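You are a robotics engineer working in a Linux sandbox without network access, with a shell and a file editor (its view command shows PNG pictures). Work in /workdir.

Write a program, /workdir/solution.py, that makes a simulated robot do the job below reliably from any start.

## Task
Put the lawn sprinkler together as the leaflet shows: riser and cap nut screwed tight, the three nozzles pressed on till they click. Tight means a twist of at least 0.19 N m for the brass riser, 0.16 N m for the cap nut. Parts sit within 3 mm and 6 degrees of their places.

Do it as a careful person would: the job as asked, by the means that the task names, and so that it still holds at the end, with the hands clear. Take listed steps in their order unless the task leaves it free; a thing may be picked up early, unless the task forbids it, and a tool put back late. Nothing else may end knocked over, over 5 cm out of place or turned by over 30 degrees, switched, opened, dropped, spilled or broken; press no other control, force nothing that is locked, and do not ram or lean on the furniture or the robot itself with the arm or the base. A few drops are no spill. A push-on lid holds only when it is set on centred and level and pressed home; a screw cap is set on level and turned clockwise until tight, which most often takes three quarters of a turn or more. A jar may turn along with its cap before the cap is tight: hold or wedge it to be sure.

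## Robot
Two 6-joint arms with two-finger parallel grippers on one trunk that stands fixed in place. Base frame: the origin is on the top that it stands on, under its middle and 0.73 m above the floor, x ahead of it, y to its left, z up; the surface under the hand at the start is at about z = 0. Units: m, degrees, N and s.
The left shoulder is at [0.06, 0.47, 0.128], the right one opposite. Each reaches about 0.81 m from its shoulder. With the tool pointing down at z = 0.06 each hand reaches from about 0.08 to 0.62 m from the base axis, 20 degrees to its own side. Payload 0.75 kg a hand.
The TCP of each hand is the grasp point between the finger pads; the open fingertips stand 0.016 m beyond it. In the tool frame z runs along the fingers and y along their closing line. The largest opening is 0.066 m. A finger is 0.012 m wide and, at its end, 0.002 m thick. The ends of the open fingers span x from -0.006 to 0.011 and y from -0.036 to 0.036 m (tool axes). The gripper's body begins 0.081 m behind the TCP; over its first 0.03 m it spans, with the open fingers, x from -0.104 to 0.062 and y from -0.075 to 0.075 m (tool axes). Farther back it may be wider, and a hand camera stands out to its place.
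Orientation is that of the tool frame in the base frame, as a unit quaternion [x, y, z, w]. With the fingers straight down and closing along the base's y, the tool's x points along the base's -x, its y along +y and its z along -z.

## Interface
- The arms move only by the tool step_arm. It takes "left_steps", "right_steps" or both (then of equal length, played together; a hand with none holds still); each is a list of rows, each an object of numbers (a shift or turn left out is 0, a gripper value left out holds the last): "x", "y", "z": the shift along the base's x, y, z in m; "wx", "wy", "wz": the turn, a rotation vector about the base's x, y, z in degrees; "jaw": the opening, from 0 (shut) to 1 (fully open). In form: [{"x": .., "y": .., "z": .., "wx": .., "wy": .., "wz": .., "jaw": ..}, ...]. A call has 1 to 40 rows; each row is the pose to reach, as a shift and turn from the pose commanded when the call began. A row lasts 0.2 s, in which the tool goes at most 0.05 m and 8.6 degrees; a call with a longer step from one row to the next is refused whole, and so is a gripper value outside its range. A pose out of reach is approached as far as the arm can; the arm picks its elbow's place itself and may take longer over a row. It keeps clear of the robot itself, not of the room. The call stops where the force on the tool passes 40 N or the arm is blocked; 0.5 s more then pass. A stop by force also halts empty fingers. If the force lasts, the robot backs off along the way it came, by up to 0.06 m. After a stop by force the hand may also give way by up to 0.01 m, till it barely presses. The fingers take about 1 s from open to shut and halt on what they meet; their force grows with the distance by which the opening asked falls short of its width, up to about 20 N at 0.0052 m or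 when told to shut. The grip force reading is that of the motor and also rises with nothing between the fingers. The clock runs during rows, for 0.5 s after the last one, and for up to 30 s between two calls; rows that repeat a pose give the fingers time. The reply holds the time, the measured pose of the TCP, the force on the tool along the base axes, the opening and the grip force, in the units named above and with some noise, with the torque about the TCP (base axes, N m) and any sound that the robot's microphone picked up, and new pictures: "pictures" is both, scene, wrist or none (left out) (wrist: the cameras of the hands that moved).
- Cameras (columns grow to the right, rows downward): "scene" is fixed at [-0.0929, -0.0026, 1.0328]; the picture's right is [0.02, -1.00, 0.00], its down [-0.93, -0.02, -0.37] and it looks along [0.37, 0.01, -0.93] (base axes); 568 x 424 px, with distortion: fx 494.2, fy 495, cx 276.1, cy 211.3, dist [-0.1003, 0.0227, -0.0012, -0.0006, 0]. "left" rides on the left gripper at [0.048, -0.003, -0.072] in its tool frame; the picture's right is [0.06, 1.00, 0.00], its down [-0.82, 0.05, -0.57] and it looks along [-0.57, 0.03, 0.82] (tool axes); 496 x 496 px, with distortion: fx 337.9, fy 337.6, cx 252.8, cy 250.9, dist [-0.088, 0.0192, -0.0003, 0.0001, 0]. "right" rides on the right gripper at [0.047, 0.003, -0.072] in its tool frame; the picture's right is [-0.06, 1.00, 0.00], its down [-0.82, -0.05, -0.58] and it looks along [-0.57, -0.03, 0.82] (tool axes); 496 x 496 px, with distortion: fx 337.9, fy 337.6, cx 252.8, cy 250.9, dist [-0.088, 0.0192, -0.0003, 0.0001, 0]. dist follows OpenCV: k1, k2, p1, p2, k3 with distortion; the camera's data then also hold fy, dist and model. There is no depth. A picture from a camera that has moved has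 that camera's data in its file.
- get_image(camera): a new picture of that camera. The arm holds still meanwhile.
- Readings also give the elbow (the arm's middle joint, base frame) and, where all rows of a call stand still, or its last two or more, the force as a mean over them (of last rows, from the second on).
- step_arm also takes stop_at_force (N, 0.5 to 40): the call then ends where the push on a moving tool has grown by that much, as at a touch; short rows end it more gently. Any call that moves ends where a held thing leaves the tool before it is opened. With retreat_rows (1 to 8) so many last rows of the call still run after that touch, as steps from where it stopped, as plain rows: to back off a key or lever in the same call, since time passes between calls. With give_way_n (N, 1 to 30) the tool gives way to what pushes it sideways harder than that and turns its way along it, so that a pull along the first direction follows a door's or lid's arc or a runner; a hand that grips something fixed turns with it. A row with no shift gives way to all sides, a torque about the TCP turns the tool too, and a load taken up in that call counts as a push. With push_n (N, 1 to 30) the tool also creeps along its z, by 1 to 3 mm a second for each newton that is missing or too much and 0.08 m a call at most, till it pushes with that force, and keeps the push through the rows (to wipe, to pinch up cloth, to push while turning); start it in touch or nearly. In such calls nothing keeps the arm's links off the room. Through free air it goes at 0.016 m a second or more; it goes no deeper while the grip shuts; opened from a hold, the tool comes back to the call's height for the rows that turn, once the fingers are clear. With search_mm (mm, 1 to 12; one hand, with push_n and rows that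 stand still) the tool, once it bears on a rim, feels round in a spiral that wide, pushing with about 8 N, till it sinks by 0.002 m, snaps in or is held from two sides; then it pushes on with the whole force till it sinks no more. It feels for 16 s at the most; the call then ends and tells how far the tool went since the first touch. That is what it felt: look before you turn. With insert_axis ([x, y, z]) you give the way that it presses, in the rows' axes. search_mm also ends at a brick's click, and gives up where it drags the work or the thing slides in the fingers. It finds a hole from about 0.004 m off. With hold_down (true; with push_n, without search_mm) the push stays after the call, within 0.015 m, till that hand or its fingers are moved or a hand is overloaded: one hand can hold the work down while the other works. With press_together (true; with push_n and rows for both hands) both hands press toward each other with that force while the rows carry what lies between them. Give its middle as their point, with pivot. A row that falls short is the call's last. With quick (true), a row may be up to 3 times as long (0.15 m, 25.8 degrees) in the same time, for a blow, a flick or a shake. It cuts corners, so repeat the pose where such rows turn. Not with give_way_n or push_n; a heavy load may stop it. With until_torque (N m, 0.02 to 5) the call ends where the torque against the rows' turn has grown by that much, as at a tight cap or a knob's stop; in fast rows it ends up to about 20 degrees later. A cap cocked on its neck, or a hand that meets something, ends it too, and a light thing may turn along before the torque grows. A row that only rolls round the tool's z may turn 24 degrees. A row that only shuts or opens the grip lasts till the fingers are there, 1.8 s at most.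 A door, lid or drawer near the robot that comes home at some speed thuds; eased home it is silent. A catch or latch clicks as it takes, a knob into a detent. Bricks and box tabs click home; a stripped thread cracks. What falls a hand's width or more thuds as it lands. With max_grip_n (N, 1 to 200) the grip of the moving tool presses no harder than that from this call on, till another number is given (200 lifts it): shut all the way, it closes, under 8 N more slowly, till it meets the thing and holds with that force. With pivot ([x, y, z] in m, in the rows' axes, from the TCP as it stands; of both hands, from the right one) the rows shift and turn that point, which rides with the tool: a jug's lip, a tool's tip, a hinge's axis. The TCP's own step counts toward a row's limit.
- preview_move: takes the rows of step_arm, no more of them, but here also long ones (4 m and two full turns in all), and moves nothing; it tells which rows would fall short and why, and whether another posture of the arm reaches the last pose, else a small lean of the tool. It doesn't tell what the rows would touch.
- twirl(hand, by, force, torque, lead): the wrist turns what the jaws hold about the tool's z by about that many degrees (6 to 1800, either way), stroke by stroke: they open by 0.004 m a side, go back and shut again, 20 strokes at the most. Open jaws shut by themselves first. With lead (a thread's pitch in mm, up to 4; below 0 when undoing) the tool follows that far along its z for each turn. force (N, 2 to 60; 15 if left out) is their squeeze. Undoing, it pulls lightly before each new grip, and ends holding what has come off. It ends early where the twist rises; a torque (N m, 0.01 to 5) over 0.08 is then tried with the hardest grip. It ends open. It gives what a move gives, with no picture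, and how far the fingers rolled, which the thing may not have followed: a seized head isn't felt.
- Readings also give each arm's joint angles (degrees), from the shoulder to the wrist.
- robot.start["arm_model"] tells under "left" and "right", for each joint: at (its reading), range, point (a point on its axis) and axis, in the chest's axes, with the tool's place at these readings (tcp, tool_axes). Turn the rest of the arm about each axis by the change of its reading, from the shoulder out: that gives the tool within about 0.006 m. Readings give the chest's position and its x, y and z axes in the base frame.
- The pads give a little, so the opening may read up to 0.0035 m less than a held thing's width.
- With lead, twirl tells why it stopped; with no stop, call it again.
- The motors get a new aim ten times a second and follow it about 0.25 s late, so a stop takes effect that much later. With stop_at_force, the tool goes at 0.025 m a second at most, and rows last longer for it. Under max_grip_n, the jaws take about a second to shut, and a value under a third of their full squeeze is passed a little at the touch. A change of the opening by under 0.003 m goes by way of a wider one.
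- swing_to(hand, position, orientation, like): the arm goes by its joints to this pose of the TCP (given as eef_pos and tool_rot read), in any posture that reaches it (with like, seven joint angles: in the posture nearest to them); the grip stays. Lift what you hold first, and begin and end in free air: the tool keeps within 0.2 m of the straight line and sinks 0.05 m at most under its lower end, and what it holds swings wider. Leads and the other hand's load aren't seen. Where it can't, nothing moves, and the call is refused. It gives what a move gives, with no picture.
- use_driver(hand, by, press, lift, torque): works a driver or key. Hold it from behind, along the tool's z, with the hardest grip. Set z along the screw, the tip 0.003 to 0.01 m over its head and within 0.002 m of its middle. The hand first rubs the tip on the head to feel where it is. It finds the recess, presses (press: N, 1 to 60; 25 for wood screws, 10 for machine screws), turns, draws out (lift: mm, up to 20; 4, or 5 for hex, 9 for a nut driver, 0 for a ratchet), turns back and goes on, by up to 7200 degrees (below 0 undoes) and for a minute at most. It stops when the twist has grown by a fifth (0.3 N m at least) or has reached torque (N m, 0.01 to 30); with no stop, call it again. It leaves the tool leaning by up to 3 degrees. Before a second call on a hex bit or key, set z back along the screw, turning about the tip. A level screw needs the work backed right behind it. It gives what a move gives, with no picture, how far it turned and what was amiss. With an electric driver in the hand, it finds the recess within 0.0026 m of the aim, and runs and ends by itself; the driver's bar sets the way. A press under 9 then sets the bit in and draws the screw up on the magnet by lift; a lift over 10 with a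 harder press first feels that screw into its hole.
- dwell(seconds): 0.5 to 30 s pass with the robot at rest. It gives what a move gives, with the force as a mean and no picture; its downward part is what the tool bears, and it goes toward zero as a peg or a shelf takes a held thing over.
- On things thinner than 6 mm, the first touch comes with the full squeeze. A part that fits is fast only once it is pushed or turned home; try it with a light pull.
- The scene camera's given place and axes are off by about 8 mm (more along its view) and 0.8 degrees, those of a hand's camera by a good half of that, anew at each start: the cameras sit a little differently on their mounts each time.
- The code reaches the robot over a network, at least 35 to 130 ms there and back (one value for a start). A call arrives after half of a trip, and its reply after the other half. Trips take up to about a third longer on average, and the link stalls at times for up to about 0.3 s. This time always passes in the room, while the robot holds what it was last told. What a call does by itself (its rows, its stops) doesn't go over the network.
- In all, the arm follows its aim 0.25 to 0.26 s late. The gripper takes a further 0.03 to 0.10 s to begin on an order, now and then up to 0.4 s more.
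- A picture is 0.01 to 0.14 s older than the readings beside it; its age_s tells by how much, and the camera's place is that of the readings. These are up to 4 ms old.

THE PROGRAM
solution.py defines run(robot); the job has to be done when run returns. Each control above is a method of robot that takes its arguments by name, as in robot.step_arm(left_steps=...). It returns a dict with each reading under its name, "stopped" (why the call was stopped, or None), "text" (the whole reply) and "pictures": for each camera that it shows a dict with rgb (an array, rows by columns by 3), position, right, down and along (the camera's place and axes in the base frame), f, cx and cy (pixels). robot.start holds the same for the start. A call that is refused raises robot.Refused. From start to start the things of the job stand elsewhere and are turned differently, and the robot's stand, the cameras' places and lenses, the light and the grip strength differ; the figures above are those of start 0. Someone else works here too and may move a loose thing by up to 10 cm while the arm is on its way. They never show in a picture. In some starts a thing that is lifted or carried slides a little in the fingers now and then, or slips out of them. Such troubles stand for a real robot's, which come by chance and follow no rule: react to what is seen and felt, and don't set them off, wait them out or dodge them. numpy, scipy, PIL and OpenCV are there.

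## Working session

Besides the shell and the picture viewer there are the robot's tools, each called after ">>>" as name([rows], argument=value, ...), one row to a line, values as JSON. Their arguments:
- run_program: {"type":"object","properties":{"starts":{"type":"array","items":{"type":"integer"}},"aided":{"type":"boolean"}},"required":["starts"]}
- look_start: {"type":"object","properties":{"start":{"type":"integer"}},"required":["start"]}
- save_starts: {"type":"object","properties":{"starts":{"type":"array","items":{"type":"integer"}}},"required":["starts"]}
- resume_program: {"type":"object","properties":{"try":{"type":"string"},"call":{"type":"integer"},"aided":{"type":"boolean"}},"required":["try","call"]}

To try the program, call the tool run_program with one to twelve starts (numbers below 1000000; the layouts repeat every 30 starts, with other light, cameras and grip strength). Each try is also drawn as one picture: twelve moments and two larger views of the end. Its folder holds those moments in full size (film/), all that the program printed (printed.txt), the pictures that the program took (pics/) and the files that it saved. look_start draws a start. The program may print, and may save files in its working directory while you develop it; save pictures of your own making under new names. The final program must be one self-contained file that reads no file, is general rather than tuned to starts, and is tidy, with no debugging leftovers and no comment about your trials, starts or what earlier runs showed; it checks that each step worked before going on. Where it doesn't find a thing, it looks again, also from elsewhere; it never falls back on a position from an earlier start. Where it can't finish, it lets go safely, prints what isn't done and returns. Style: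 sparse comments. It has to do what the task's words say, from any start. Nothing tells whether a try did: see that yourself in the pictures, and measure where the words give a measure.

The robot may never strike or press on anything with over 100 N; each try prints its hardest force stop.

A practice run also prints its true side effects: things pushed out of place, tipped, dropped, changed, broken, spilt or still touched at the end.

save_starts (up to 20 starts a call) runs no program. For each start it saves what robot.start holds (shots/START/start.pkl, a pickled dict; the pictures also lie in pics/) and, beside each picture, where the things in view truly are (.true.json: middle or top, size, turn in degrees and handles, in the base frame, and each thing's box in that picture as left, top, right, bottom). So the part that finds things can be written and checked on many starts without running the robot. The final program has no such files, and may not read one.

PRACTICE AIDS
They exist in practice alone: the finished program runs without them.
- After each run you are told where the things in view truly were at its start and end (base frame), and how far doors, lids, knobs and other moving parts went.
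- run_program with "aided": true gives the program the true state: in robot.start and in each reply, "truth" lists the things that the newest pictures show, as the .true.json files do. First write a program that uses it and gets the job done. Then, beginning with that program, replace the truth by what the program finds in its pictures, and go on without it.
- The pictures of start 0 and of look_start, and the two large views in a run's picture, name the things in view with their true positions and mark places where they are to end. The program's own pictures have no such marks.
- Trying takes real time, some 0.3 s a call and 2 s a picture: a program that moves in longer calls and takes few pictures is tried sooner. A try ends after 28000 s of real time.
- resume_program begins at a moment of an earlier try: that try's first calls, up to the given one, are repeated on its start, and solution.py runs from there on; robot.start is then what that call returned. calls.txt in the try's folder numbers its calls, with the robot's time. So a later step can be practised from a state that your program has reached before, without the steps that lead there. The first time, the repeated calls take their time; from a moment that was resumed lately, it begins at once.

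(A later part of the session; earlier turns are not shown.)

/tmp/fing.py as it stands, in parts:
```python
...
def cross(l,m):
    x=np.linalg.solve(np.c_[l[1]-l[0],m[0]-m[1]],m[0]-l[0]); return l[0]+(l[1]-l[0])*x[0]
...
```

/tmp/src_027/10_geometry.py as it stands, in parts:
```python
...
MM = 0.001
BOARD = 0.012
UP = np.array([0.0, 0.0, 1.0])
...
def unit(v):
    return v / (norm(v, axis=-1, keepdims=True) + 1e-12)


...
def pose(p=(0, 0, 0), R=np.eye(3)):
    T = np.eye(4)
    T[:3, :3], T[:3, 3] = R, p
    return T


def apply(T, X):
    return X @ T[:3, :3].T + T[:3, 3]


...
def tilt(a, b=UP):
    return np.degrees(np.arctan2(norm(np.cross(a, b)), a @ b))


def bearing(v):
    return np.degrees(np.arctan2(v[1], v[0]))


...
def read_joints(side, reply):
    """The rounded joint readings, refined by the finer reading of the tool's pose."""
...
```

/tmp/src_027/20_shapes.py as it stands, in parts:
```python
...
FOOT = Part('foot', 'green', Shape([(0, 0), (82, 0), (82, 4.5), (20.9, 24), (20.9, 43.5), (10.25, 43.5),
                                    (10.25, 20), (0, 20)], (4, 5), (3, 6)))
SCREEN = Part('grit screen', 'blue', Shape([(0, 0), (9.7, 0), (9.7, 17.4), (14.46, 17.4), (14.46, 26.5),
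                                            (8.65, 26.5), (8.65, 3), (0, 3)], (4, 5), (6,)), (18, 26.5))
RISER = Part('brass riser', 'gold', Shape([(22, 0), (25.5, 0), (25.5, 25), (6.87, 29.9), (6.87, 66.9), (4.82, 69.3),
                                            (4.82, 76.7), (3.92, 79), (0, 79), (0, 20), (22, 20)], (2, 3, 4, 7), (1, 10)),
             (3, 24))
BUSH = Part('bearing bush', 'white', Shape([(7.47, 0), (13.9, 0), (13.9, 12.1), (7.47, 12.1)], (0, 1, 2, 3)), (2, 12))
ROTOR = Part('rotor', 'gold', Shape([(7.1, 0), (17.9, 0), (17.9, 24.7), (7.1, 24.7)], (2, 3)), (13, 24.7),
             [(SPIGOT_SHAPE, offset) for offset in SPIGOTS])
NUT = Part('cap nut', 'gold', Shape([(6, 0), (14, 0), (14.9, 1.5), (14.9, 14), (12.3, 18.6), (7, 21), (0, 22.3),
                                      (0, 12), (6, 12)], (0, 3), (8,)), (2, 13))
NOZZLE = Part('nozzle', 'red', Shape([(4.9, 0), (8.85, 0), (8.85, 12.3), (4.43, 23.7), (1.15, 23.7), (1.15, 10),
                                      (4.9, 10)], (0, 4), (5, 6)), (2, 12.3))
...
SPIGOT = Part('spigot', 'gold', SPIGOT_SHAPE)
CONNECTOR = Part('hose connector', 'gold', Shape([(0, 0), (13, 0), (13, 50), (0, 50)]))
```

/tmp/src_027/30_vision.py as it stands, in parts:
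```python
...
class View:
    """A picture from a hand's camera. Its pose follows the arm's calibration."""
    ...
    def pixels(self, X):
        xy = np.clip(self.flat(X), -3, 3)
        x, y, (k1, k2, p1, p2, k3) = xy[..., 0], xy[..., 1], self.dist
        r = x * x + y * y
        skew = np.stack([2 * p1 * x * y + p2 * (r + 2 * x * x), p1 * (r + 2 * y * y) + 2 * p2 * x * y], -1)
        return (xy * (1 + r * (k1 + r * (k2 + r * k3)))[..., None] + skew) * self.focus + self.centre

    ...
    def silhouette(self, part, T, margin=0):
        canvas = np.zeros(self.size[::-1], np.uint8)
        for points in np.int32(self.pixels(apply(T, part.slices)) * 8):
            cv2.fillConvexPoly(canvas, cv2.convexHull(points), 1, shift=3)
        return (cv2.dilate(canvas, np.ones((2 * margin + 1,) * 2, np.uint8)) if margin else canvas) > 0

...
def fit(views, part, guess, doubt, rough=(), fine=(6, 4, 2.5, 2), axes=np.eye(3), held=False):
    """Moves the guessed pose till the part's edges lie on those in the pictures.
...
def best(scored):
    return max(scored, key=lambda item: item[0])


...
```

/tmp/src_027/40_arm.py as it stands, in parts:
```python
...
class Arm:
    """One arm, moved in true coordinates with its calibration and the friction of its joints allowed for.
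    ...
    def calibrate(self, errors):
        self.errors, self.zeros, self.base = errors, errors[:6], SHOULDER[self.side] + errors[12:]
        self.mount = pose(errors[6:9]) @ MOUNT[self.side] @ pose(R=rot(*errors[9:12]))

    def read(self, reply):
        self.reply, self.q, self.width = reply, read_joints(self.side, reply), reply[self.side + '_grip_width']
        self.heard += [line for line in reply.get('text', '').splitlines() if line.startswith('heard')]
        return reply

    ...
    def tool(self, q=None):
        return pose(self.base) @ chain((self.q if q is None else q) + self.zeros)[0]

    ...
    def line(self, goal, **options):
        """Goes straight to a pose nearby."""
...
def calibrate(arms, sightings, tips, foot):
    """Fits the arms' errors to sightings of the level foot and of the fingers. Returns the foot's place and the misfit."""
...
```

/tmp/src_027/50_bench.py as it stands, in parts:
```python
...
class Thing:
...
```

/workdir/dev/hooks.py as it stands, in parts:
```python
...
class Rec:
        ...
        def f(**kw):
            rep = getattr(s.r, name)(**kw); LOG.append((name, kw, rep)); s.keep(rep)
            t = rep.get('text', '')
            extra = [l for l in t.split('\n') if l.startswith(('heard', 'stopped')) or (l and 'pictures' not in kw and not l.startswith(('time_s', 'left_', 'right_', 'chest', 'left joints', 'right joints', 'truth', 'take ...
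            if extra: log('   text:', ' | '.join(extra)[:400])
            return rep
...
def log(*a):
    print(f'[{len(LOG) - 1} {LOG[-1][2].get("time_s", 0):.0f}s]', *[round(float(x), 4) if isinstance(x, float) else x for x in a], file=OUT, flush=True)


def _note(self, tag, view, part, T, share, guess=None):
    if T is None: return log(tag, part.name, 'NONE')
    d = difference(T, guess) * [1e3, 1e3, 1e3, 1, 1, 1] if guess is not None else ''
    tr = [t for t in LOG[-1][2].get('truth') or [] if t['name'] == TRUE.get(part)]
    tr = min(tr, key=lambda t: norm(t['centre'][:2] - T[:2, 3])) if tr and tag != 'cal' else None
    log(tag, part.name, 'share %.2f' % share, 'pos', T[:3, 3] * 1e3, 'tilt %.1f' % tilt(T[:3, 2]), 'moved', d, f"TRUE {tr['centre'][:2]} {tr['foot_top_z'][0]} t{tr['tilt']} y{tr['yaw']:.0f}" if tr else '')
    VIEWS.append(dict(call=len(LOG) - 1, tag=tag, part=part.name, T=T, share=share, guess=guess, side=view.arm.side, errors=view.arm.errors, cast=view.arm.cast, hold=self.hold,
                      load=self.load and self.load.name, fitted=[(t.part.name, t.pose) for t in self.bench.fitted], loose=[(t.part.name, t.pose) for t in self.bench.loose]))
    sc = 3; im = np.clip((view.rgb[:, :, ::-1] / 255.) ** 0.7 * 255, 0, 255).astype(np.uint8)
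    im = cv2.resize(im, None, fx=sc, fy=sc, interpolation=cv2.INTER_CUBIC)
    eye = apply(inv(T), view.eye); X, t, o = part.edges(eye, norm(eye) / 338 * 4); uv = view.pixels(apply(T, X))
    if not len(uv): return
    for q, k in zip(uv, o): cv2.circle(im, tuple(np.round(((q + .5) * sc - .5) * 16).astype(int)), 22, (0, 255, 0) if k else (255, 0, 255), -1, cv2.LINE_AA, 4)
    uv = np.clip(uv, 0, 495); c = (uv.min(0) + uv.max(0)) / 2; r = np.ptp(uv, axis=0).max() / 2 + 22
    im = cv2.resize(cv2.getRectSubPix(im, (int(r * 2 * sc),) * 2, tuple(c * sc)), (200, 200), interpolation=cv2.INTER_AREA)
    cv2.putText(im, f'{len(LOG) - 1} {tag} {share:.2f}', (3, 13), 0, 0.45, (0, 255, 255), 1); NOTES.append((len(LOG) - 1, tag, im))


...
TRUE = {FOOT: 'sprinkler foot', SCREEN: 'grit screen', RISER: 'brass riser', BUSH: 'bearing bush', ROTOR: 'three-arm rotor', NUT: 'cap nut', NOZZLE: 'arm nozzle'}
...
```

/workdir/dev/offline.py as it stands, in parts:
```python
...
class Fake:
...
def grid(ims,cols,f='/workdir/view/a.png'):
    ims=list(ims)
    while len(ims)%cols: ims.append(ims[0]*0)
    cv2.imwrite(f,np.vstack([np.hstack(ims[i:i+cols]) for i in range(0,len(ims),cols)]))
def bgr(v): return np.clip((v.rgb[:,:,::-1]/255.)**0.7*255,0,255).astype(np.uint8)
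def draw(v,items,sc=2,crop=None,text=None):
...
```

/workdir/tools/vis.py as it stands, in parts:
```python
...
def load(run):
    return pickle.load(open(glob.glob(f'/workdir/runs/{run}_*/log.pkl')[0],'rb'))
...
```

```bash
cd /workdir && cat > dev/noztest.py <<'E'
exec(open('/workdir/dev/offline.py').read())
D=pickle.load(open('/tmp/noz.pkl','rb')); rows=[]; last=None
for d in D:
    if d['run']!=last: View.grids.clear(); last=d['run']
    side=d['side']; a=Arm(Fake(d['start']),side); a.calibrate(d['sp']['errors']); a.cast=d['sp']['cast']
    r=d['replies'][0]; a.q=read_joints(side,r); a.width=r[side+'_grip_width']; v=View(a,r['pictures'][side])
    hold=d['sp']['hold']; N=v.tool@hold; S=d['sp']['T']
    v.hidden=v.hidden|v.silhouette(NOZZLE,N,3)
    ray=unit(S[:3,3]+UP*.02-v.eye); ex=unit(ray*[1,1,0]); ey=np.cross(UP,ex); tan=norm(ray[:2])/-ray[2]
    sh,S2=fit([v],SPIGOT,S,(3,3,4,.3,.3,1),fine=(3,2.5,2,2))
    fitted=[Thing({p.name:p for p in (FOOT,CONNECTOR,SCREEN,RISER,BUSH,ROTOR,NUT,NOZZLE)}[n],T) for n,T in d['sp']['fitted']]
    foot=fitted[0].pose
    for t in fitted[2:]:
        if t.part is not SCREEN: v.hidden=v.hidden|v.silhouette(t.part,t.pose,5)
    shf,F=fit([v],FOOT,pose([*foot[:2,3],BOARD]),(3,3,3,.15,.15,1),(12,),(6,3,2,2))
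    top=S[2,3]+.022; path=[]
    for r in d['replies']:
        P=apply(a.tool(read_joints(side,r)),hold[:3,3]); path.append([P[2]-top,*((P-S[:3,3])@np.c_[ex,ey])])
    path=np.array(path)*1e3
    k=np.argmax(path[:,0]<0.8); f=(path[k-1,0]-0)/(path[k-1,0]-path[k,0]) if k else 0; f=min(f,1)
    e=path[k-1,1:]*(1-f)+path[k,1:]*f
    rad=unit((S[:3,3]-foot[:3,3])*[1,1,0])
    z=d['off'][2]; out='stall' if z>3 or not d['snap'] and z>1 else 'past' if not d['snap'] and z<-3 else 'in'
    rows.append(dict(run=d['run'],c=d['call'],out=out,e=e,dz=(S2[2,3]-S[2,3])*1e3,fz=(F[2,3]+.0734-S[2,3])*1e3,shf=shf,tan=tan,side=side,rad=bearing([rad@ex,rad@ey]),
        dxy=((S2[:3,3]-S[:3,3])@np.c_[ex,ey])*1e3,step=path[k-1,0]-path[k,0],tilt=tilt(N[:3,2]),hold=hold,lean=tilt(-v.tool[:3,2]),share=d['sp']['share'],hs=d['held']['share'],
        R=norm((S[:3,3]-F[:3,3])[:2])*1e3))
pickle.dump(rows,open('/tmp/nozrows.pkl','wb'))
for o in('in','stall','past'):
    R=[r for r in rows if r['out']==o]; M=np.array([[*r['e'],r['dz'],r['fz'],r['step'],r['tilt'],r['lean'],r['share'],r['hs'],r['R'],r['shf'],r['tan']] for r in R])
    print(o,len(R),'\n mean',M.mean(0).round(2),'\n sd  ',M.std(0).round(2))
import matplotlib; matplotlib.use('Agg'); import matplotlib.pyplot as P
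E
sed -i '$d' dev/noztest.py; python3 -c "import matplotlib" ; python3 dev/noztest.py
```

```text
in 57 
 mean [-0.09 -0.02  1.3  -0.03  4.57  0.53  9.47  0.67  0.83 80.08  0.86  0.6 ] 
 sd   [ 0.59  0.54  2.35  0.7   1.12  0.47 10.72  0.09  0.07  0.49  0.12  0.22]
stall 45 
 mean [ 0.1   0.05  1.58 -0.03  3.75  0.62  7.24  0.67  0.84 80.21  0.87  0.54] 
 sd   [0.59 0.38 2.31 0.38 2.83 0.42 9.55 0.07 0.06 0.44 0.09 0.2 ]
past 3 
 mean [ 0.03 -0.08  0.41  0.61  4.39  0.23  0.54  0.65  0.81 80.19  0.86  0.43] 
 sd   [0.04 0.26 0.35 0.87 0.78 0.09 0.43 0.06 0.01 0.29 0.06 0.02]Traceback (most recent call last):
  File "<string>", line 1, in <module>
    import matplotlib
ModuleNotFoundError: No module named 'matplotlib'
```

```bash
cd /workdir && cat > /tmp/pl.py <<'E'
import pickle,numpy as np,cv2
rows=pickle.load(open('/tmp/nozrows.pkl','rb'))
def panel(f,title,s=90):
    im=np.full((400,400,3),255,np.uint8); cv2.line(im,(200,0),(200,400),(200,)*3); cv2.line(im,(0,200),(400,200),(200,)*3); cv2.circle(im,(200,200),s,(200,)*3)
    for r in rows:
        x,y=f(r); c={'in':(0,160,0),'stall':(0,0,255),'past':(255,0,0)}[r['out']]
        cv2.circle(im,(int(200+x*s),int(200-y*s)),4,c,-1 if r['side']=='left' else 1)
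    cv2.putText(im,title,(5,15),0,.5,(0,0,0)); return im
def rt(r,e):
    a=np.radians(r['rad']); return e[0]*np.cos(a)+e[1]*np.sin(a), -e[0]*np.sin(a)+e[1]*np.cos(a)
ims=[panel(lambda r:r['e'],'track cam frame'),panel(lambda r:rt(r,r['e']),'track radial/tang'),panel(lambda r:(r['e'][0]+r['fz']*r['tan'],r['e'][1]),'with foot z'),
     panel(lambda r:(r['rad']/90,r['lean']/15-1),'radial dir vs lean'),panel(lambda r:(r['dz']/3,r['fz']),'dz/3 vs fz'),panel(lambda r:(r['R']-80,r['tilt']-1),'R-80 vs tilt-1')]
cv2.imwrite('/workdir/view/a.png',np.vstack([np.hstack(ims[:3]),np.hstack(ims[3:])]))
import itertools
for k,g in itertools.groupby(rows,key=lambda r:r['run']): print(k,' '.join(r['side'][0]+{'in':'+','stall':'-','past':'!'}[r['out']] for r in g))
E
python3 /tmp/pl.py
```

```text
026_start331 r+ l+ l+
026_start333 r- r- r+ l- l+ r- r- r+
026_start335 r- r- r+ l+ l+
026_start341 r+ r+ r+
026_start343 r+ r- r+ r+
026_start349 r+ l- l- l+ l- l- l+
026_start353 r- r+ r+ l+
027_start362 r- r+ r- r- r- r+ r+
027_start364 r+ l- l+ l+
027_start366 r- r- r+ r+ r+
027_start368 l- l+ r- r+ l- l- l+
027_start369 l- l+ l+ l+
027_start370 l- l+ l- l- l- l+ l- l+
027_start372 r- r- r+ l+ r- r- r- r- l+
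027_start374 l- l- l- l- l+ l+ l! l+
027_start375 l- l- l+ l! l+ l! l+
027_start377 r+ r+ r+
027_start378 r- r+ r- r+ r+
027_start380 l+ r+ l- l+
```

View /workdir/view/a.png

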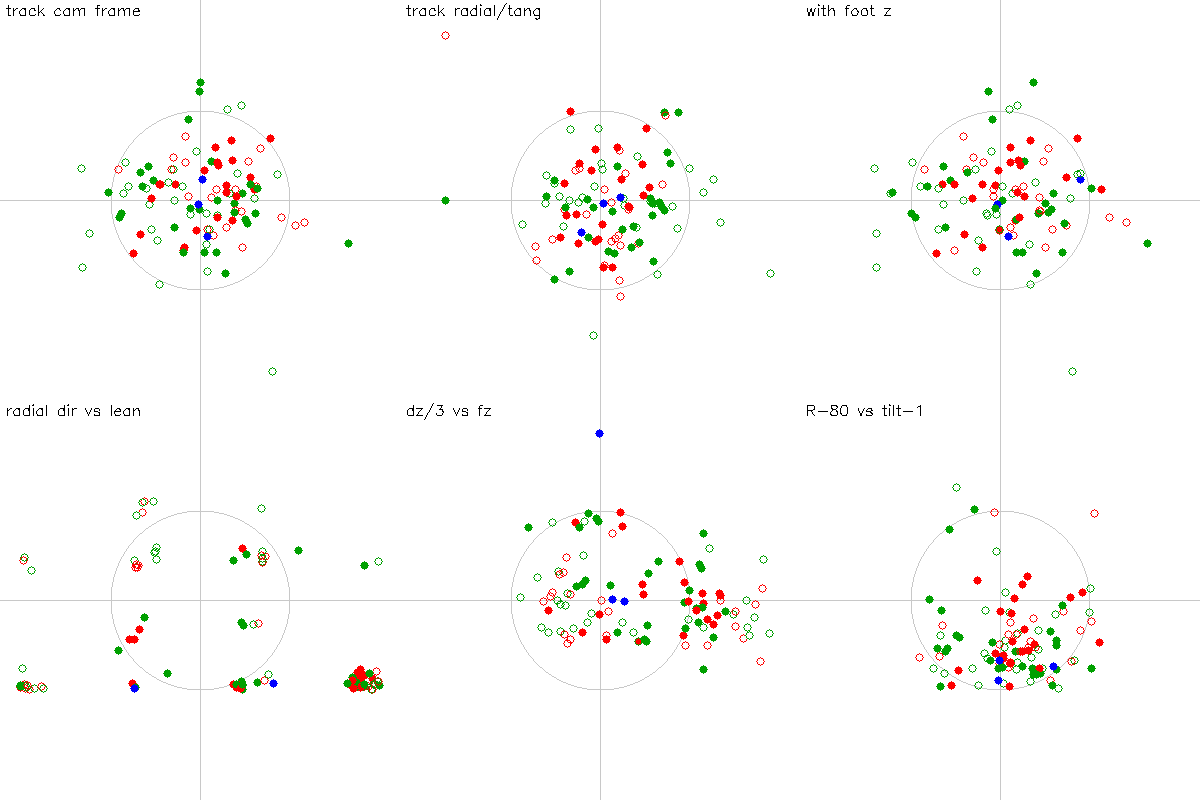

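```bash
cd /workdir && cat > /tmp/pl2.py <<'E'
import pickle,numpy as np
rows=pickle.load(open('/tmp/nozrows.pkl','rb'))
def rt(r,e):
    a=np.radians(r['rad']); return e[0]*np.cos(a)+e[1]*np.sin(a), -e[0]*np.sin(a)+e[1]*np.cos(a)
ok=np.array([r['out']=='in' for r in rows])
F={'radial':[rt(r,r['e'])[0] for r in rows],'tang':[rt(r,r['e'])[1] for r in rows],'ex':[r['e'][0] for r in rows],'ey':[r['e'][1] for r in rows],
'exz':[r['e'][0]+r['fz']*r['tan'] for r in rows],'radz':[rt(r,(r['e'][0]+r['fz']*r['tan'],r['e'][1]))[0] for r in rows],'radR':[rt(r,r['e'])[0]+r['R']-80 for r in rows],'step':[r['step'] for r in rows],'lean':[r['lean'] for r in rows],'dz':[r['dz'] for r in rows],'tilt':[r['tilt'] for r in rows],'rad':[abs(r['rad']) for r in rows]}
for k,v in F.items():
    v=np.array(v); o=np.argsort(v); print(k.ljust(7),' | '.join('%5.2f: %.2f'%(np.median(v[c]),ok[c].mean()) for c in np.array_split(o,5)))
E
python3 /tmp/pl2.py; sed -n 1,60p dev/exp14.py
```

```text
radial  -0.51: 0.62 | -0.15: 0.43 |  0.14: 0.29 |  0.37: 0.48 |  0.73: 0.90
tang    -0.68: 0.48 | -0.30: 0.48 | -0.04: 0.71 |  0.15: 0.52 |  0.55: 0.52
ex      -0.79: 0.76 | -0.27: 0.52 |  0.07: 0.52 |  0.33: 0.43 |  0.61: 0.48
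ey      -0.56: 0.57 | -0.19: 0.57 |  0.04: 0.57 |  0.20: 0.52 |  0.54: 0.48
exz     -0.89: 0.81 | -0.26: 0.48 |  0.09: 0.43 |  0.34: 0.48 |  0.79: 0.52
radz    -0.53: 0.62 | -0.11: 0.38 |  0.22: 0.24 |  0.49: 0.57 |  0.87: 0.90
radR    -0.54: 0.62 | -0.01: 0.43 |  0.32: 0.57 |  0.57: 0.43 |  1.06: 0.67
step     2.98: 0.29 |  3.55: 0.57 |  4.24: 0.76 |  4.81: 0.38 |  6.10: 0.71
lean     0.32: 0.38 |  0.74: 0.62 |  1.62: 0.52 | 11.25: 0.48 | 23.10: 0.71
dz      -1.41: 0.57 | -0.48: 0.57 |  1.27: 0.52 |  3.29: 0.57 |  4.52: 0.48
tilt     0.11: 0.71 |  0.30: 0.57 |  0.46: 0.43 |  0.65: 0.48 |  1.09: 0.52
rad     41.98: 0.67 | 61.78: 0.52 | 98.07: 0.48 | 163.45: 0.48 | 175.97: 0.57
def nudge2(self, goal, tip, gain, learn):
    weight = 1 / np.array([0.25 * MM, 0.25 * MM, 0.7 * MM, 0.45, 0.45, 1.5])
    J, error = jacobian(self.q + self.zeros, tip) * weight[:, None], self.miss(goal, tip) * weight
    error[[0, 1, 3, 4, 5]] *= gain
    change, free = np.linalg.solve(J, error), np.ones(6, bool)
    for backward in ([0, 0.5, 0, 0.6, 0, 0.8], [0.04, 0.4, 0.3, 0.5, 0.1, 0.8]):
        free &= abs(change) > np.where(change * self.lag < 0, backward, [0, 0, 0, 0.35, 0, 0.3])
        change = np.zeros(6)
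        if free.any():
            change[free] = np.linalg.lstsq(J[:, free], error, rcond=None)[0]
    before = self.sag
    self.play([self.q + change])
    self.sag = before + learn * (self.sag - before)


def nudge3(self, goal, tip, gain, kick):
    """Increments on the aim; the shoulder only goes on in its direction."""
    weight = 1 / np.array([0.25 * MM, 0.25 * MM, 0.7 * MM, 0.45, 0.45, 1.5])
    J, error = jacobian(self.q + self.zeros, tip) * weight[:, None], self.miss(goal, tip) * weight
    error[[0, 1, 3, 4, 5]] *= gain
    change, free = np.linalg.solve(J, error), np.ones(6, bool)
    for backward in ([0, 0.5, 0, 0.6, 0, 0.8], [0.04, 0.4, 0.3, 0.5, 0.1, 0.8]):
        free &= abs(change) > np.where(change * self.way < 0, backward, [0, 0, 0, 0.35, 0, 0.3])
        change = np.zeros(6)
        if free.any():
            change[free] = np.linalg.lstsq(J[:, free], error, rcond=None)[0]
    way = np.where(change, np.sign(change), self.way)
    self.steer([self.aim + change + (way - self.way) * friction(self.q) * kick]); self.way = way


def run(robot):
    job = Job(robot); job.set_bench(np.array([.365, .03, BOARD])); job.bench.fitted = []
    rng = np.random.default_rng(int(robot.start['left_eef_pos'][0] * 1e4)); results = []
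    tip = UP * TIP
    for arm in job.arms:
        for n in range(8):
            while True:
                p = np.array([.365, rng.choice([-.07, .03, .03, .13]), rng.uniform(.13, .16)]) + np.r_[rng.uniform(-.04, .04, 2), 0]
                goal = pose(p, leaning(-rng.choice([0, 0, 10, 20]), bearing(p - arm.base)) @ rot(z=rng.uniform(-40, 40)) @ DOWN)
                q = arm.solve(raised(goal, .04), 3)
                if q is not None and q[2] > 38: break
            job.travel(arm, raised(goal, .04))
            for policy in rng.permutation(7):
                start = pose(np.r_[rng.uniform(-.004, .004, 2), .039]) @ goal
                arm.play([arm.solve(pose(np.r_[rng.uniform(-.015, .015, 2), rng.uniform(-.012, .005)]) @ start, -9), arm.solve(start, -9)]); arm.rest()
                arm.approach(raised(goal, .025), tip, side=2.5, tries=1); arm.rest()
                trace = []; u = rot(z=-arm.q[0])
                Arm.trace = lambda self, *a: trace.append(u @ -self.miss(goal, tip)[:3] * 1e3)
                arm.trace()
                if policy == 0:
                    arm.approach(raised(goal, .005), tip, side=.6, tries=3); arm.sink(raised(goal, -.005), tip)
                else:
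                    d, gain, learn = [(0, 0, 0), (4, 1, 1), (4, .6, 1), (4, 1, .3), (2.5, .7, .5), (4, .6, 1), (3, .6, .5)][policy]
                    arm.way = np.sign(arm.lag)
                    for k in range(20):
                        left = -arm.miss(goal, tip)[2]
                        if left < -.002: break
                        (nudge2 if policy < 5 else nudge3)(arm, raised(goal, left - d * MM), tip, gain, learn); arm.trace()
                results.append((policy, np.array(trace), arm.q)); Arm.trace = lambda *a: None
            pickle.dump(results, open('results.pkl', 'wb'))
```

```bash
cd /workdir && cat > dev/noztest2.py <<'E'
exec(open('/workdir/dev/offline.py').read())
D=pickle.load(open('/tmp/noz.pkl','rb')); R0=pickle.load(open('/tmp/nozrows.pkl','rb')); last=None; ims=[]
for d,r0 in zip(D,R0):
    if r0['out']!='stall' or len(ims)>=20: continue
    if d['run']!=last: View.grids.clear(); last=d['run']
    side=d['side']; a=Arm(Fake(d['start']),side); a.calibrate(d['sp']['errors']); a.cast=d['sp']['cast']
    r=d['replies'][-1]; a.q=read_joints(side,r); a.width=r[side+'_grip_width']; v=View(a,r['pictures'][side])
    hold=d['sp']['hold']; N=v.tool@hold; S=d['sp']['T']; foot=d['sp']['fitted'][0][1][:3,3]
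    sh,N=fit([v],NOZZLE,N,(1.5,.4,1,.5,3,.5),fine=(10,6,4,2.5,2),axes=v.tool[:3,:3],held=True)
    v.hidden=v.hidden|v.silhouette(NOZZLE,N,3)
    g=pose(N[:3,3]-UP*.022,S[:3,:3])
    sh,S2=best(fit([v],SPIGOT,pose([x*MM,y*MM,0])@g,(2,2,.3,1,1,1)) for x in(-3,0,3) for y in(-3,0,3))
    rad=unit((S[:3,3]-foot)*[1,1,0]); B=np.c_[rad,np.cross(UP,rad)]
    e=(N[:3,3]-apply(S2,UP*.022))@B*1e3
    print(d['run'][4:],d['call'],side[0],'share %.2f'%sh,'nozzle-spigot r,t',e.round(1),'hand moved',((N[:3,3]-S[:3,3])@B*1e3).round(1),'spigot moved',((S2[:3,3]-S[:3,3])@B*1e3).round(1))
    c=v.pixels(N[:3,3]); im=cv2.resize(cv2.getRectSubPix(bgr(v),(150,150),(float(c[0]),float(c[1]))),(240,240),interpolation=cv2.INTER_CUBIC)
    cv2.putText(im,'%s %d'%(d['run'][9:],d['call']),(3,13),0,.45,(0,255,255)); ims.append(im)
grid(ims,5)
E
python3 dev/noztest2.py
```

```text
start333 502 r share 0.66 nozzle-spigot r,t [2.9 2.1] hand moved [-1.7  0. ] spigot moved [-4.6 -2. ]
start333 517 r share 0.27 nozzle-spigot r,t [1.2 4.7] hand moved [-1.6 -0.4] spigot moved [-2.7 -5.1]
start333 565 l share 0.14 nozzle-spigot r,t [-1.3  5.1] hand moved [-0.7 -1.3] spigot moved [ 0.6 -6.4]
start333 614 r share 0.54 nozzle-spigot r,t [ 0.3 -1. ] hand moved [1.1 2.6] spigot moved [0.8 3.4]
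start333 629 r share 0.29 nozzle-spigot r,t [0.2 2.9] hand moved [1.1 3.4] spigot moved [0.8 0.6]
start335 516 r share 0.18 nozzle-spigot r,t [-0.9 -4.4] hand moved [-0.5  0. ] spigot moved [0.5 4.4]
start335 530 r share 0.81 nozzle-spigot r,t [-1.1  4. ] hand moved [-0.2 -0.5] spigot moved [ 0.4 -4.5]
start343 569 r share 0.30 nozzle-spigot r,t [2.4 2.8] hand moved [ 0.6 -0.7] spigot moved [-1.8 -3.5]
start349 548 l share 0.55 nozzle-spigot r,t [-0.8  2.7] hand moved [-1.5 -0.3] spigot moved [-0.7 -3. ]
start349 562 l share 0.43 nozzle-spigot r,t [-1.5  4.4] hand moved [-2.2 -1.1] spigot moved [-0.7 -5.5]
start349 631 l share 0.52 nozzle-spigot r,t [ 0.6 -0.4] hand moved [ 0.3 -0.2] spigot moved [-0.2  0.1]
start349 646 l share 0.53 nozzle-spigot r,t [-2.2 -2.5] hand moved [ 0.7 -0.5] spigot moved [2.8 2.1]
start353 511 r share 0.36 nozzle-spigot r,t [0.6 5. ] hand moved [-1.8 -0.8] spigot moved [-2.4 -5.7]
start362 415 r share 0.17 nozzle-spigot r,t [ 1.7 -2.3] hand moved [-0.1  0.9] spigot moved [-1.8  3.2]
start362 461 r share 0.59 nozzle-spigot r,t [0.5 0.4] hand moved [ 0.6 -1.5] spigot moved [ 0.1 -2. ]
start362 475 r share 0.35 nozzle-spigot r,t [ 1.1 -5.1] hand moved [ 1.3 -3.7] spigot moved [0.3 1.4]
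start362 490 r share 0.64 nozzle-spigot r,t [-0.3  1.1] hand moved [-0.1 -3.7] spigot moved [ 0.2 -4.7]
start364 505 l share 0.38 nozzle-spigot r,t [-2.2  0.6] hand moved [ 2.1 -2.4] spigot moved [ 4.4 -3.1]
start366 518 r share 0.84 nozzle-spigot r,t [-0.3  6.2] hand moved [-0.5 -0.4] spigot moved [-0.6 -6.5]
start366 530 r share 0.86 nozzle-spigot r,t [-2.   1.6] hand moved [-1.2 -1.4] spigot moved [ 0.4 -3. ]
```

View /workdir/view/a.png

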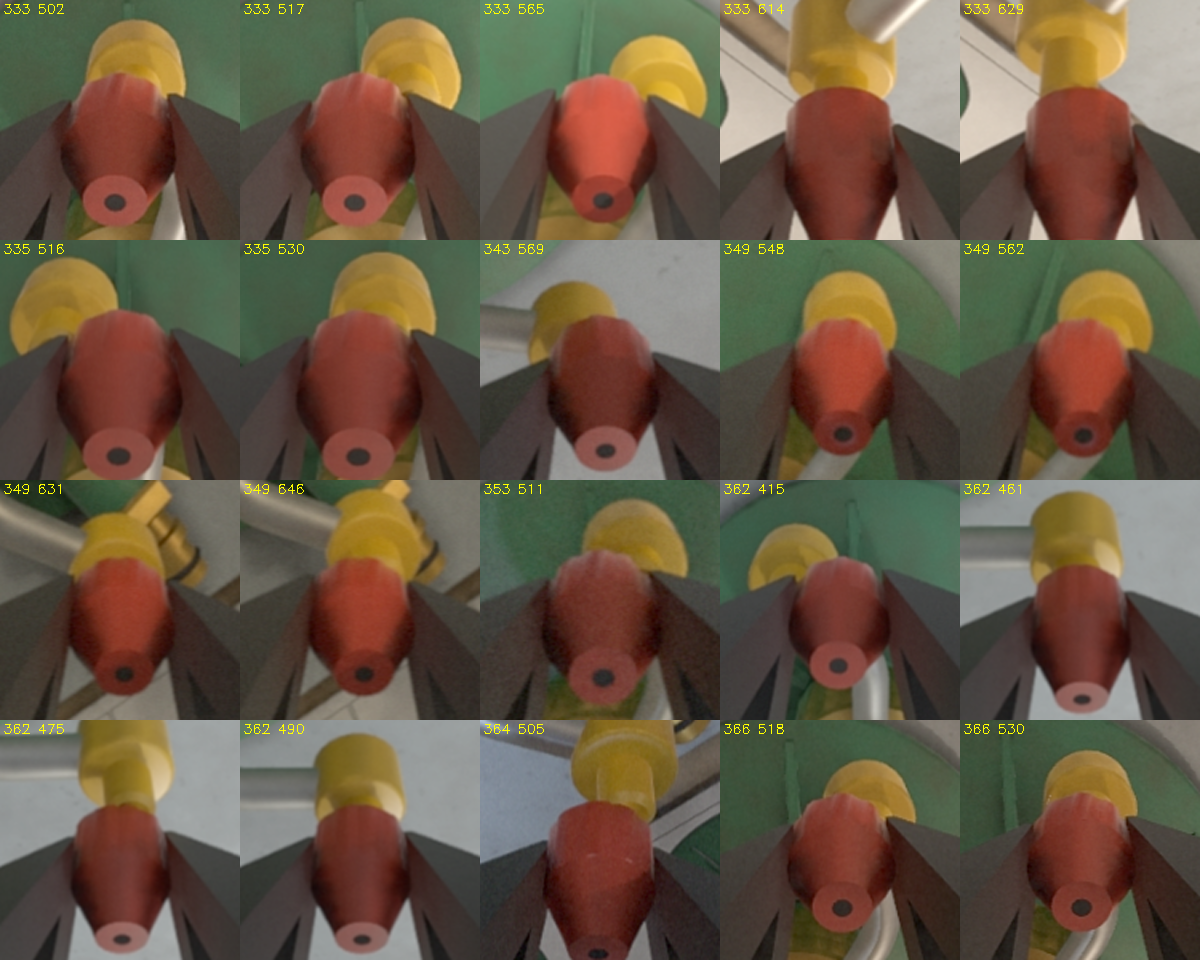

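```bash
cd /workdir && F='step left\| cal \|text: stops\|coloured\|twist'; sed -n '/^\[29[0-9] /,/^\[312 /p' runs/027_start372/out.txt | grep -v "$F" | cut -c1-175 | head -14; echo; sed -n '/^\[59[0-9] /,/^\[664 /p' runs/027_start372/out.txt | grep -v "$F" | cut -c1-175 | head -34; echo; sed -n '/^\[13[5-9] /,/^\[150 /p' runs/027_start375/out.txt | grep -v "$F" | cut -c1-175 | head; echo;  grep "examined" runs/027_start369/out.txt | grep nut | cut -c1-150
```

```text
[290 462s] held rotor share 0.58 pos [366.6   32.54  86.28] tilt 2.1 moved [-1.72  1.21  2.02  1.92  1.42  1.42] TRUE [0.375, 0.02] 0.085 t1 y-102
[290 462s] SEAT rotor [-1.16  0.65  0.67] inside 11.6 tilt 2.0844
[294 467s] foot foot share 0.86 pos [367.43  31.76  12.19] tilt 0.0 moved [-0.34 -0.13 -0.02 -0.03  0.01  0.  ] TRUE [0.384, 0.031] 0.012 t0 y-90
[294 467s] perch rotor share 0.66 pos [367.95  31.35  84.8 ] tilt 0.3 moved [ 0.53 -0.41 -0.79  0.27 -0.17  0.42] TRUE [0.375, 0.02] 0.085 t0 y-102
[294 467s] CHECKPOINT 4
[294 467s] plan cap nut 3.085 direct right 20.0 squeeze 0.0
[297 478s] loose cap nut share 0.58 pos [ 473.51 -298.57   10.61] tilt 15.2 moved [-0.48  0.55  0.04 -2.11 -0.07 -0.4 ] TRUE [0.47, -0.298] 0.012 t0 y40
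[301 481s] at grasp [-0.52  0.61 -0.11  0.34  0.17 -0.25]
[303 483s] gripped 0.0281 33.1
[305 485s] held cap nut share 0.76 pos [ 470.12 -298.03   39.4 ] tilt 2.3 moved [-1.67  1.29  1.17  9.4  12.64 -0.59] TRUE [0.468, -0.298] 0.04 t1 y34
[305 485s] SETBACK cap nut the cap nut has shifted in the fingers
[307 488s] rest 0.7504 [ 0.17 -0.02  0.02] 5.0 1.114
[309 496s] held cap nut share 0.71 pos [170.63 -17.12  29.45] tilt 1.3 moved [ 0.65  0.16 -1.55 -0.16  0.33  0.  ] TRUE [0.168, -0.019] 0.03 t1 y-79

[593 926s] held nozzle share 0.79 pos [447.09  30.95 124.27] tilt 7.6 moved [ 0.41  0.79  0.34  6.28 -3.64  0.04] TRUE [0.444, 0.029] 0.124 t2 y-62
[593 926s] spigot spigot share 0.77 pos [446.68  29.97  85.51] tilt 0.0 moved [-0.33 -0.26 -0.34  0.04  0.01 -0.  ] 
[599 932s] held nozzle share 0.79 pos [447.65  31.02 125.47] tilt 3.5 moved [-0.01 -0.07  0.56  2.82 -1.55  0.01] TRUE [0.445, 0.031] 0.124 t6 y-62
[599 932s] spigot spigot share 0.76 pos [446.47  29.68  85.52] tilt 0.1 moved [-0.53 -0.28 -0.32  0.08  0.01  0.  ] 
[601 934s] held nozzle share 0.84 pos [444.91  28.09 123.09] tilt 0.6 moved [-0.11 -0.17  0.14 -0.37  0.18  0.  ] TRUE [0.443, 0.028] 0.121 t9 y-61
[601 934s] spigot spigot share 0.75 pos [446.85  30.12  85.66] tilt 0.0 moved [-0.14  0.45 -0.18  0.03 -0.    0.  ] 
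[608 940s] held nozzle share 0.85 pos [447.56  30.32 110.  ] tilt 0.7 moved [ 0.01  0.04 -0.    0.28 -0.26  0.  ] TRUE [0.445, 0.031] 0.108 t9 y-61
[608 940s] SEAT nozzle [ 0.7   0.2  11.64] inside 2.5 tilt 0.6817
[610 942s] held nozzle share 0.82 pos [446.76  29.91 131.21] tilt 0.4 moved [-0.05 -0.06  0.07 -0.11  0.13 -0.  ] TRUE [0.445, 0.03] 0.129 t9 y-61
[610 942s] spigot spigot share 0.68 pos [446.67  29.75  85.67] tilt 0.1 moved [-0.33 -0.37 -0.18  0.05  0.03  0.  ] 
[613 945s] held nozzle share 0.76 pos [446.75  29.1  122.42] tilt 0.8 moved [ 0.02 -0.12  0.08 -0.15  0.16 -0.  ] TRUE [0.445, 0.03] 0.12 t10 y-61
[613 945s] spigot spigot share 0.73 pos [446.78  29.95  85.65] tilt 0.1 moved [-0.21  0.21 -0.2   0.05  0.    0.  ] 
[620 951s] held nozzle share 0.81 pos [446.75  30.19 108.9 ] tilt 0.1 moved [ 0.01  0.05 -0.03 -0.12 -0.01 -0.  ] TRUE [0.445, 0.031] 0.106 t9 y-61
[620 951s] SEAT nozzle [-0.03  0.24 10.55] inside 2.5 tilt 0.1177
[622 953s] held nozzle share 0.80 pos [445.64  30.3  129.88] tilt 0.3 moved [ 0.01  0.14  0.04  0.37 -0.33  0.  ] TRUE [0.444, 0.031] 0.128 t9 y-61
[622 953s] spigot spigot share 0.75 pos [445.8   26.55  85.55] tilt 0.1 moved [-1.2  -3.39 -0.29  0.08 -0.   -2.5 ] 
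[628 958s] held nozzle share 0.80 pos [446.19  26.88 122.36] tilt 0.4 moved [ 0.02  0.04  0.    0.14 -0.06  0.  ] TRUE [0.444, 0.027] 0.12 t9 y-62
[628 958s] spigot spigot share 0.70 pos [446.    26.55  85.62] tilt 0.1 moved [-0.85  0.07 -0.23  0.06  0.01  0.  ] 
[637 966s] held nozzle share 0.81 pos [445.69  27.06 105.07] tilt 0.6 moved [-0.05 -0.16  0.1  -0.06  0.07  0.  ] TRUE [0.444, 0.027] 0.103 t9 y-62
[637 966s] SEAT nozzle [0.12 1.06 6.75] inside 2.5 tilt 0.5793
[639 968s] held nozzle share 0.81 pos [444.64  25.11 134.98] tilt 0.3 moved [-0.    0.02  0.04  0.1   0.   -0.  ] TRUE [0.443, 0.026] 0.132 t9 y-62
[639 968s] spigot spigot share 0.80 pos [445.45  24.44  85.61] tilt 0.1 moved [-1.4  -2.06 -0.24  0.09  0.02 -2.5 ] 
[644 972s] held nozzle share 0.79 pos [444.97  25.1  124.36] tilt 0.7 moved [ 0.05  0.01 -0.1  -0.46  0.3   0.  ] TRUE [0.443, 0.026] 0.122 t10 y-62
[644 972s] spigot spigot share 0.83 pos [445.69  24.52  85.53] tilt 0.1 moved [-0.99  0.19 -0.32  0.1   0.01  0.  ] 
[658 984s] held nozzle share 0.83 pos [447.52  26.7  103.44] tilt 1.4 moved [-0.08 -0.16  0.14  0.07 -0.16 -0.  ] TRUE [0.445, 0.027] 0.101 t8 y-62
[658 984s] SEAT nozzle [1.4  1.63 5.21] inside 2.5 tilt 1.4327
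[660 987s] held nozzle share 0.80 pos [447.29  27.08 130.98] tilt 4.0 moved [ 0.1   0.35  0.13  2.82 -1.65  0.02] TRUE [0.445, 0.027] 0.128 t8 y-62
[660 987s] spigot spigot share 0.75 pos [445.35  21.27  85.66] tilt 0.1 moved [-1.34 -3.15 -0.19  0.06 -0.04 -2.5 ] 
[660 987s] SETBACK nozzle the nozzle has shifted in the fingers
[662 989s] rest 7.0393 [0.19 0.01 0.02] 15.0 2.7148
[664 994s] held nozzle share 0.78 pos [188.67   8.61  32.87] tilt 15.6 moved [-0.62 -0.76 -1.07 -9.48  9.47  0.05] TRUE [0.189, 0.009] 0.029 t15 y-76

[135 237s] held brass riser share 0.62 pos [367.82 129.63  81.06] tilt 0.9 moved [-0.54  0.6  -0.03  0.53  0.54 -0.  ] TRUE [0.366, 0.129] 0.08 t1 y117
[135 237s] foot foot share 0.77 pos [368.2  128.95  12.79] tilt 0.2 moved [0.01 0.04 0.42 0.22 0.01 0.  ] TRUE [0.384, 0.13] 0.012 t0 y-90
[145 245s] held brass riser share 0.65 pos [369.82 128.3   53.43] tilt 11.1 moved [-0.56  1.01  0.91  8.57  8.62  0.05] TRUE [0.372, 0.123] 0.046 t12 y118
[145 245s] SEAT brass riser [ 1.62 -0.65  9.04] inside 8.9 tilt 11.0925
[147 248s] held brass riser share 0.65 pos [368.17 126.96  93.53] tilt 14.3 moved [ 0.28 -0.81 -1.9   1.92  2.28  0.06] TRUE [0.371, 0.123] 0.088 t12 y118
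[147 248s] foot foot share 0.62 pos [368.16 128.78  12.63] tilt 0.2 moved [-0.04 -0.18 -0.17  0.2  -0.    0.  ] TRUE [0.384, 0.13] 0.012 t0 y-90
[147 248s] SETBACK brass riser the brass riser has shifted in the fingers
[149 250s] rest 4.988 [0.17 0.01 0.03] 30.0 15.7591
[151 254s] held brass riser share 0.73 pos [167.56  12.57  36.97] tilt 14.5 moved [ 0.04 -0.27  0.42 -1.21 -0.29  0.01] TRUE [0.166, 0.005] 0.032 t13 y88
[163 271s] examined brass riser share 1.68 pos [166.34  19.32  -1.09] tilt 0.1 moved  TRUE [0.164, 0.02] 0.0 t0 y88

[52 109s] examined cap nut share 1.53 pos [ 504.2  -135.14   25.66] tilt 165.4 moved  TRUE [0.502, -0.133] 0.012 t0 y151
[399 607s] examined cap nut share 1.63 pos [ 504.05 -131.03    9.17] tilt 15.1 moved  TRUE [0.502, -0.133] 0.012 t0 y151
[423 652s] examined cap nut share 1.60 pos [ 506.32 -132.83    8.34] tilt 12.3 moved  TRUE [0.502, -0.133] 0.012 t0 y151
[447 693s] examined cap nut share 1.51 pos [ 506.7  -133.35    9.58] tilt 15.1 moved  TRUE [0.502, -0.133] 0.012 t0 y151
[471 738s] examined cap nut share 1.54 pos [ 506.6  -133.29    8.89] tilt 14.5 moved  TRUE [0.502, -0.133] 0.012 t0 y151
[495 785s] examined cap nut share 1.58 pos [ 506.87 -133.35    9.03] tilt 15.5 moved  TRUE [0.502, -0.133] 0.012 t0 y151
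[519 830s] examined cap nut share 1.62 pos [ 503.98 -131.36    9.02] tilt 13.8 moved  TRUE [0.502, -0.133] 0.012 t0 y151
[543 872s] examined cap nut share 1.51 pos [ 504.06 -135.19   11.98] tilt 0.0 moved  TRUE [0.502, -0.133] 0.012 t0 y151
[569 910s] examined cap nut share 1.68 pos [169.09  73.71   0.22] tilt 14.6 moved  TRUE [0.169, 0.076] 0.0 t0 y-148
```

```bash
cd /workdir && python3 - <<'E'
import re,glob,collections,numpy as np
S=collections.defaultdict(list)
for f in sorted(glob.glob('runs/02[67]_*/out.txt')):
    for l in open(f):
        m=re.match(r'\[(\d+) \d+s\] (held|examined|loose|perch) (.*?) share (\S+) pos \[(.*?)\] tilt (\S+) .*TRUE \[.*?\] (\S+) t(\d+)',l)
        if m: S[m.group(2),m.group(3)].append((float(m.group(6))-float(m.group(8)),float(m.group(4)),f[5:17],int(m.group(1)),float(m.group(6)),float(m.group(8))))
for k,v in sorted(S.items()):
    if k[0]=='perch': continue
    e=np.abs([x[0] for x in v]); bad=[x for x in v if abs(x[0])>4 and (k[0]!='examined' or x[1]>1.27)]
    print(k,len(v),'median %.1f p90 %.1f'%(np.median(e),np.percentile(e,90)),'>4:',len(bad),' '.join('%s/%d(%.0f|%.0f)'%(x[2][9:],x[3],x[4],x[5]) for x in bad[:9]))
E
```

```text
('examined', 'bearing bush') 78 median 12.9 p90 72.1 >4: 0 
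('examined', 'brass riser') 31 median 0.1 p90 0.9 >4: 1 370/48(18|27)
('examined', 'cap nut') 35 median 0.0 p90 15.1 >4: 15 353/307(11|0) 362/56(14|0) 369/52(165|0) 369/399(15|0) 369/423(12|0) 369/447(15|0) 369/471(14|0) 369/495(16|0) 369/519(14|0)
('examined', 'grit screen') 31 median 0.0 p90 0.0 >4: 0 
('examined', 'nozzle') 98 median 0.0 p90 1.1 >4: 2 341/58(92|112) 374/52(175|180)
('examined', 'rotor') 26 median 0.1 p90 0.1 >4: 0 
('held', 'bearing bush') 98 median 1.3 p90 2.8 >4: 0 
('held', 'brass riser') 116 median 0.4 p90 0.9 >4: 2 370/147(21|29) 370/149(0|11)
('held', 'cap nut') 87 median 0.6 p90 1.5 >4: 3 353/295(7|11) 370/397(35|8) 370/399(0|30)
('held', 'grit screen') 95 median 1.9 p90 3.9 >4: 8 335/86(0|5) 335/99(0|5) 335/112(0|5) 353/95(1|5) 369/91(0|5) 375/106(0|5) 375/116(1|5) 380/121(0|5)
('held', 'nozzle') 498 median 0.7 p90 2.6 >4: 25 333/650(0|5) 335/563(6|0) 335/565(0|6) 353/586(79|110) 353/588(19|40) 353/590(33|40) 353/592(23|30) 353/615(103|113) 372/593(8|2)
('held', 'rotor') 77 median 1.0 p90 2.5 >4: 0 
('loose', 'bearing bush') 27 median 0.2 p90 0.3 >4: 0 
('loose', 'brass riser') 27 median 0.3 p90 0.6 >4: 1 370/140(21|27)
('loose', 'cap nut') 25 median 0.2 p90 5.2 >4: 4 362/280(6|0) 370/381(30|0) 372/297(15|0) 374/424(4|0)
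('loose', 'grit screen') 27 median 0.1 p90 0.2 >4: 0 
('loose', 'nozzle') 88 median 0.1 p90 1.0 >4: 1 341/516(93|112)
('loose', 'rotor') 20 median 0.3 p90 0.6 >4: 0 
```

```bash
cd /workdir && cat > dev/cases.py <<'E'
exec(open('/workdir/dev/offline.py').read())
PARTS={p.name:p for p in (FOOT,CONNECTOR,SCREEN,RISER,BUSH,ROTOR,NUT,NOZZLE,SPIGOT)}
TRUE={'foot':'sprinkler foot','rotor':'three-arm rotor','nozzle':'arm nozzle'}
def collect(runs,want,out):
    res=[]
    for d in sorted(sum([glob.glob(f'/workdir/runs/{r}_start*') for r in runs],[])):
        if not os.path.exists(d+'/notes.pkl'): continue
        L=pickle.load(open(d+'/log.pkl','rb')); V=pickle.load(open(d+'/notes.pkl','rb'))[1]
        for v in V:
            if not want(v): continue
            side=v['side']; calls=[v['call']]
            if v['tag']=='examined': calls=[i for i in range(v['call']-8,v['call']+1) if side in (L[i][2].get('pictures') or {})][-2:]
            keep=lambda r:{k:x for k,x in r.items() if k.startswith(side) or k in('pictures','truth')}
            tr=[t for i in calls for t in L[i][2].get('truth') or [] if t['name']==TRUE.get(v['part'],v['part'])]
            tr=min(tr[::-1],key=lambda t:norm(t['centre'][:2]-v['T'][:2,3])) if tr and v['T'] is not None else None
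            res.append(dict(v,run=d.split('/')[-1],replies=[keep(L[i][2]) for i in calls],true=tr))
        del L
    pickle.dump(res,open(out,'wb')); print(len(res))
_last=[None]
def views_of(c):
    if c['run']!=_last[0]: View.grids.clear(); _last[0]=c['run']
    out=[]
    for r in c['replies']:
        a=Arm(Fake(r),c['side']); a.calibrate(c['errors']); a.cast=c['cast']; out.append(View(a,r['pictures'][c['side']]))
    return out
def things(c,k): return [Thing(PARTS[n],T) for n,T in c[k]]
E
cat > /tmp/c1.py <<'E'
exec(open('/workdir/dev/cases.py').read())
collect(['023','026','027'],lambda v:v['part']=='cap nut' and v['tag'] in('examined','loose','held'),'/tmp/nut.pkl')
C=pickle.load(open('/tmp/nut.pkl','rb')); ims=[]
for c in C:
    if c['tag']=='examined' and c['true'] and abs(tilt(c['T'][:3,2])-c['true']['tilt'])>4 and c['share']>1.27:
        print(c['run'],c['call'],round(tilt(c['T'][:3,2])),c['true']['tilt'])
        if '369' in c['run'] and 60<c['call']<560 and c['call']!=399: continue
        for v in views_of(c):
            ims.append(draw(v,[(NUT,c['T'])],4,200,c['run'][9:]+' %d'%c['call']))
grid(ims[:24],6)
E
python3 /tmp/c1.py
```

```text
184
023_start330 46 6 0
026_start353 307 11 0
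027_start362 56 15 0
027_start369 52 165 0
027_start369 399 15 0
027_start369 423 12 0
027_start369 447 15 0
027_start369 471 14 0
027_start369 495 15 0
027_start369 519 14 0
027_start369 569 15 0
027_start370 40 30 0
027_start370 411 11 0
027_start372 48 14 0
027_start374 36 9 0
027_start374 421 13 0
```

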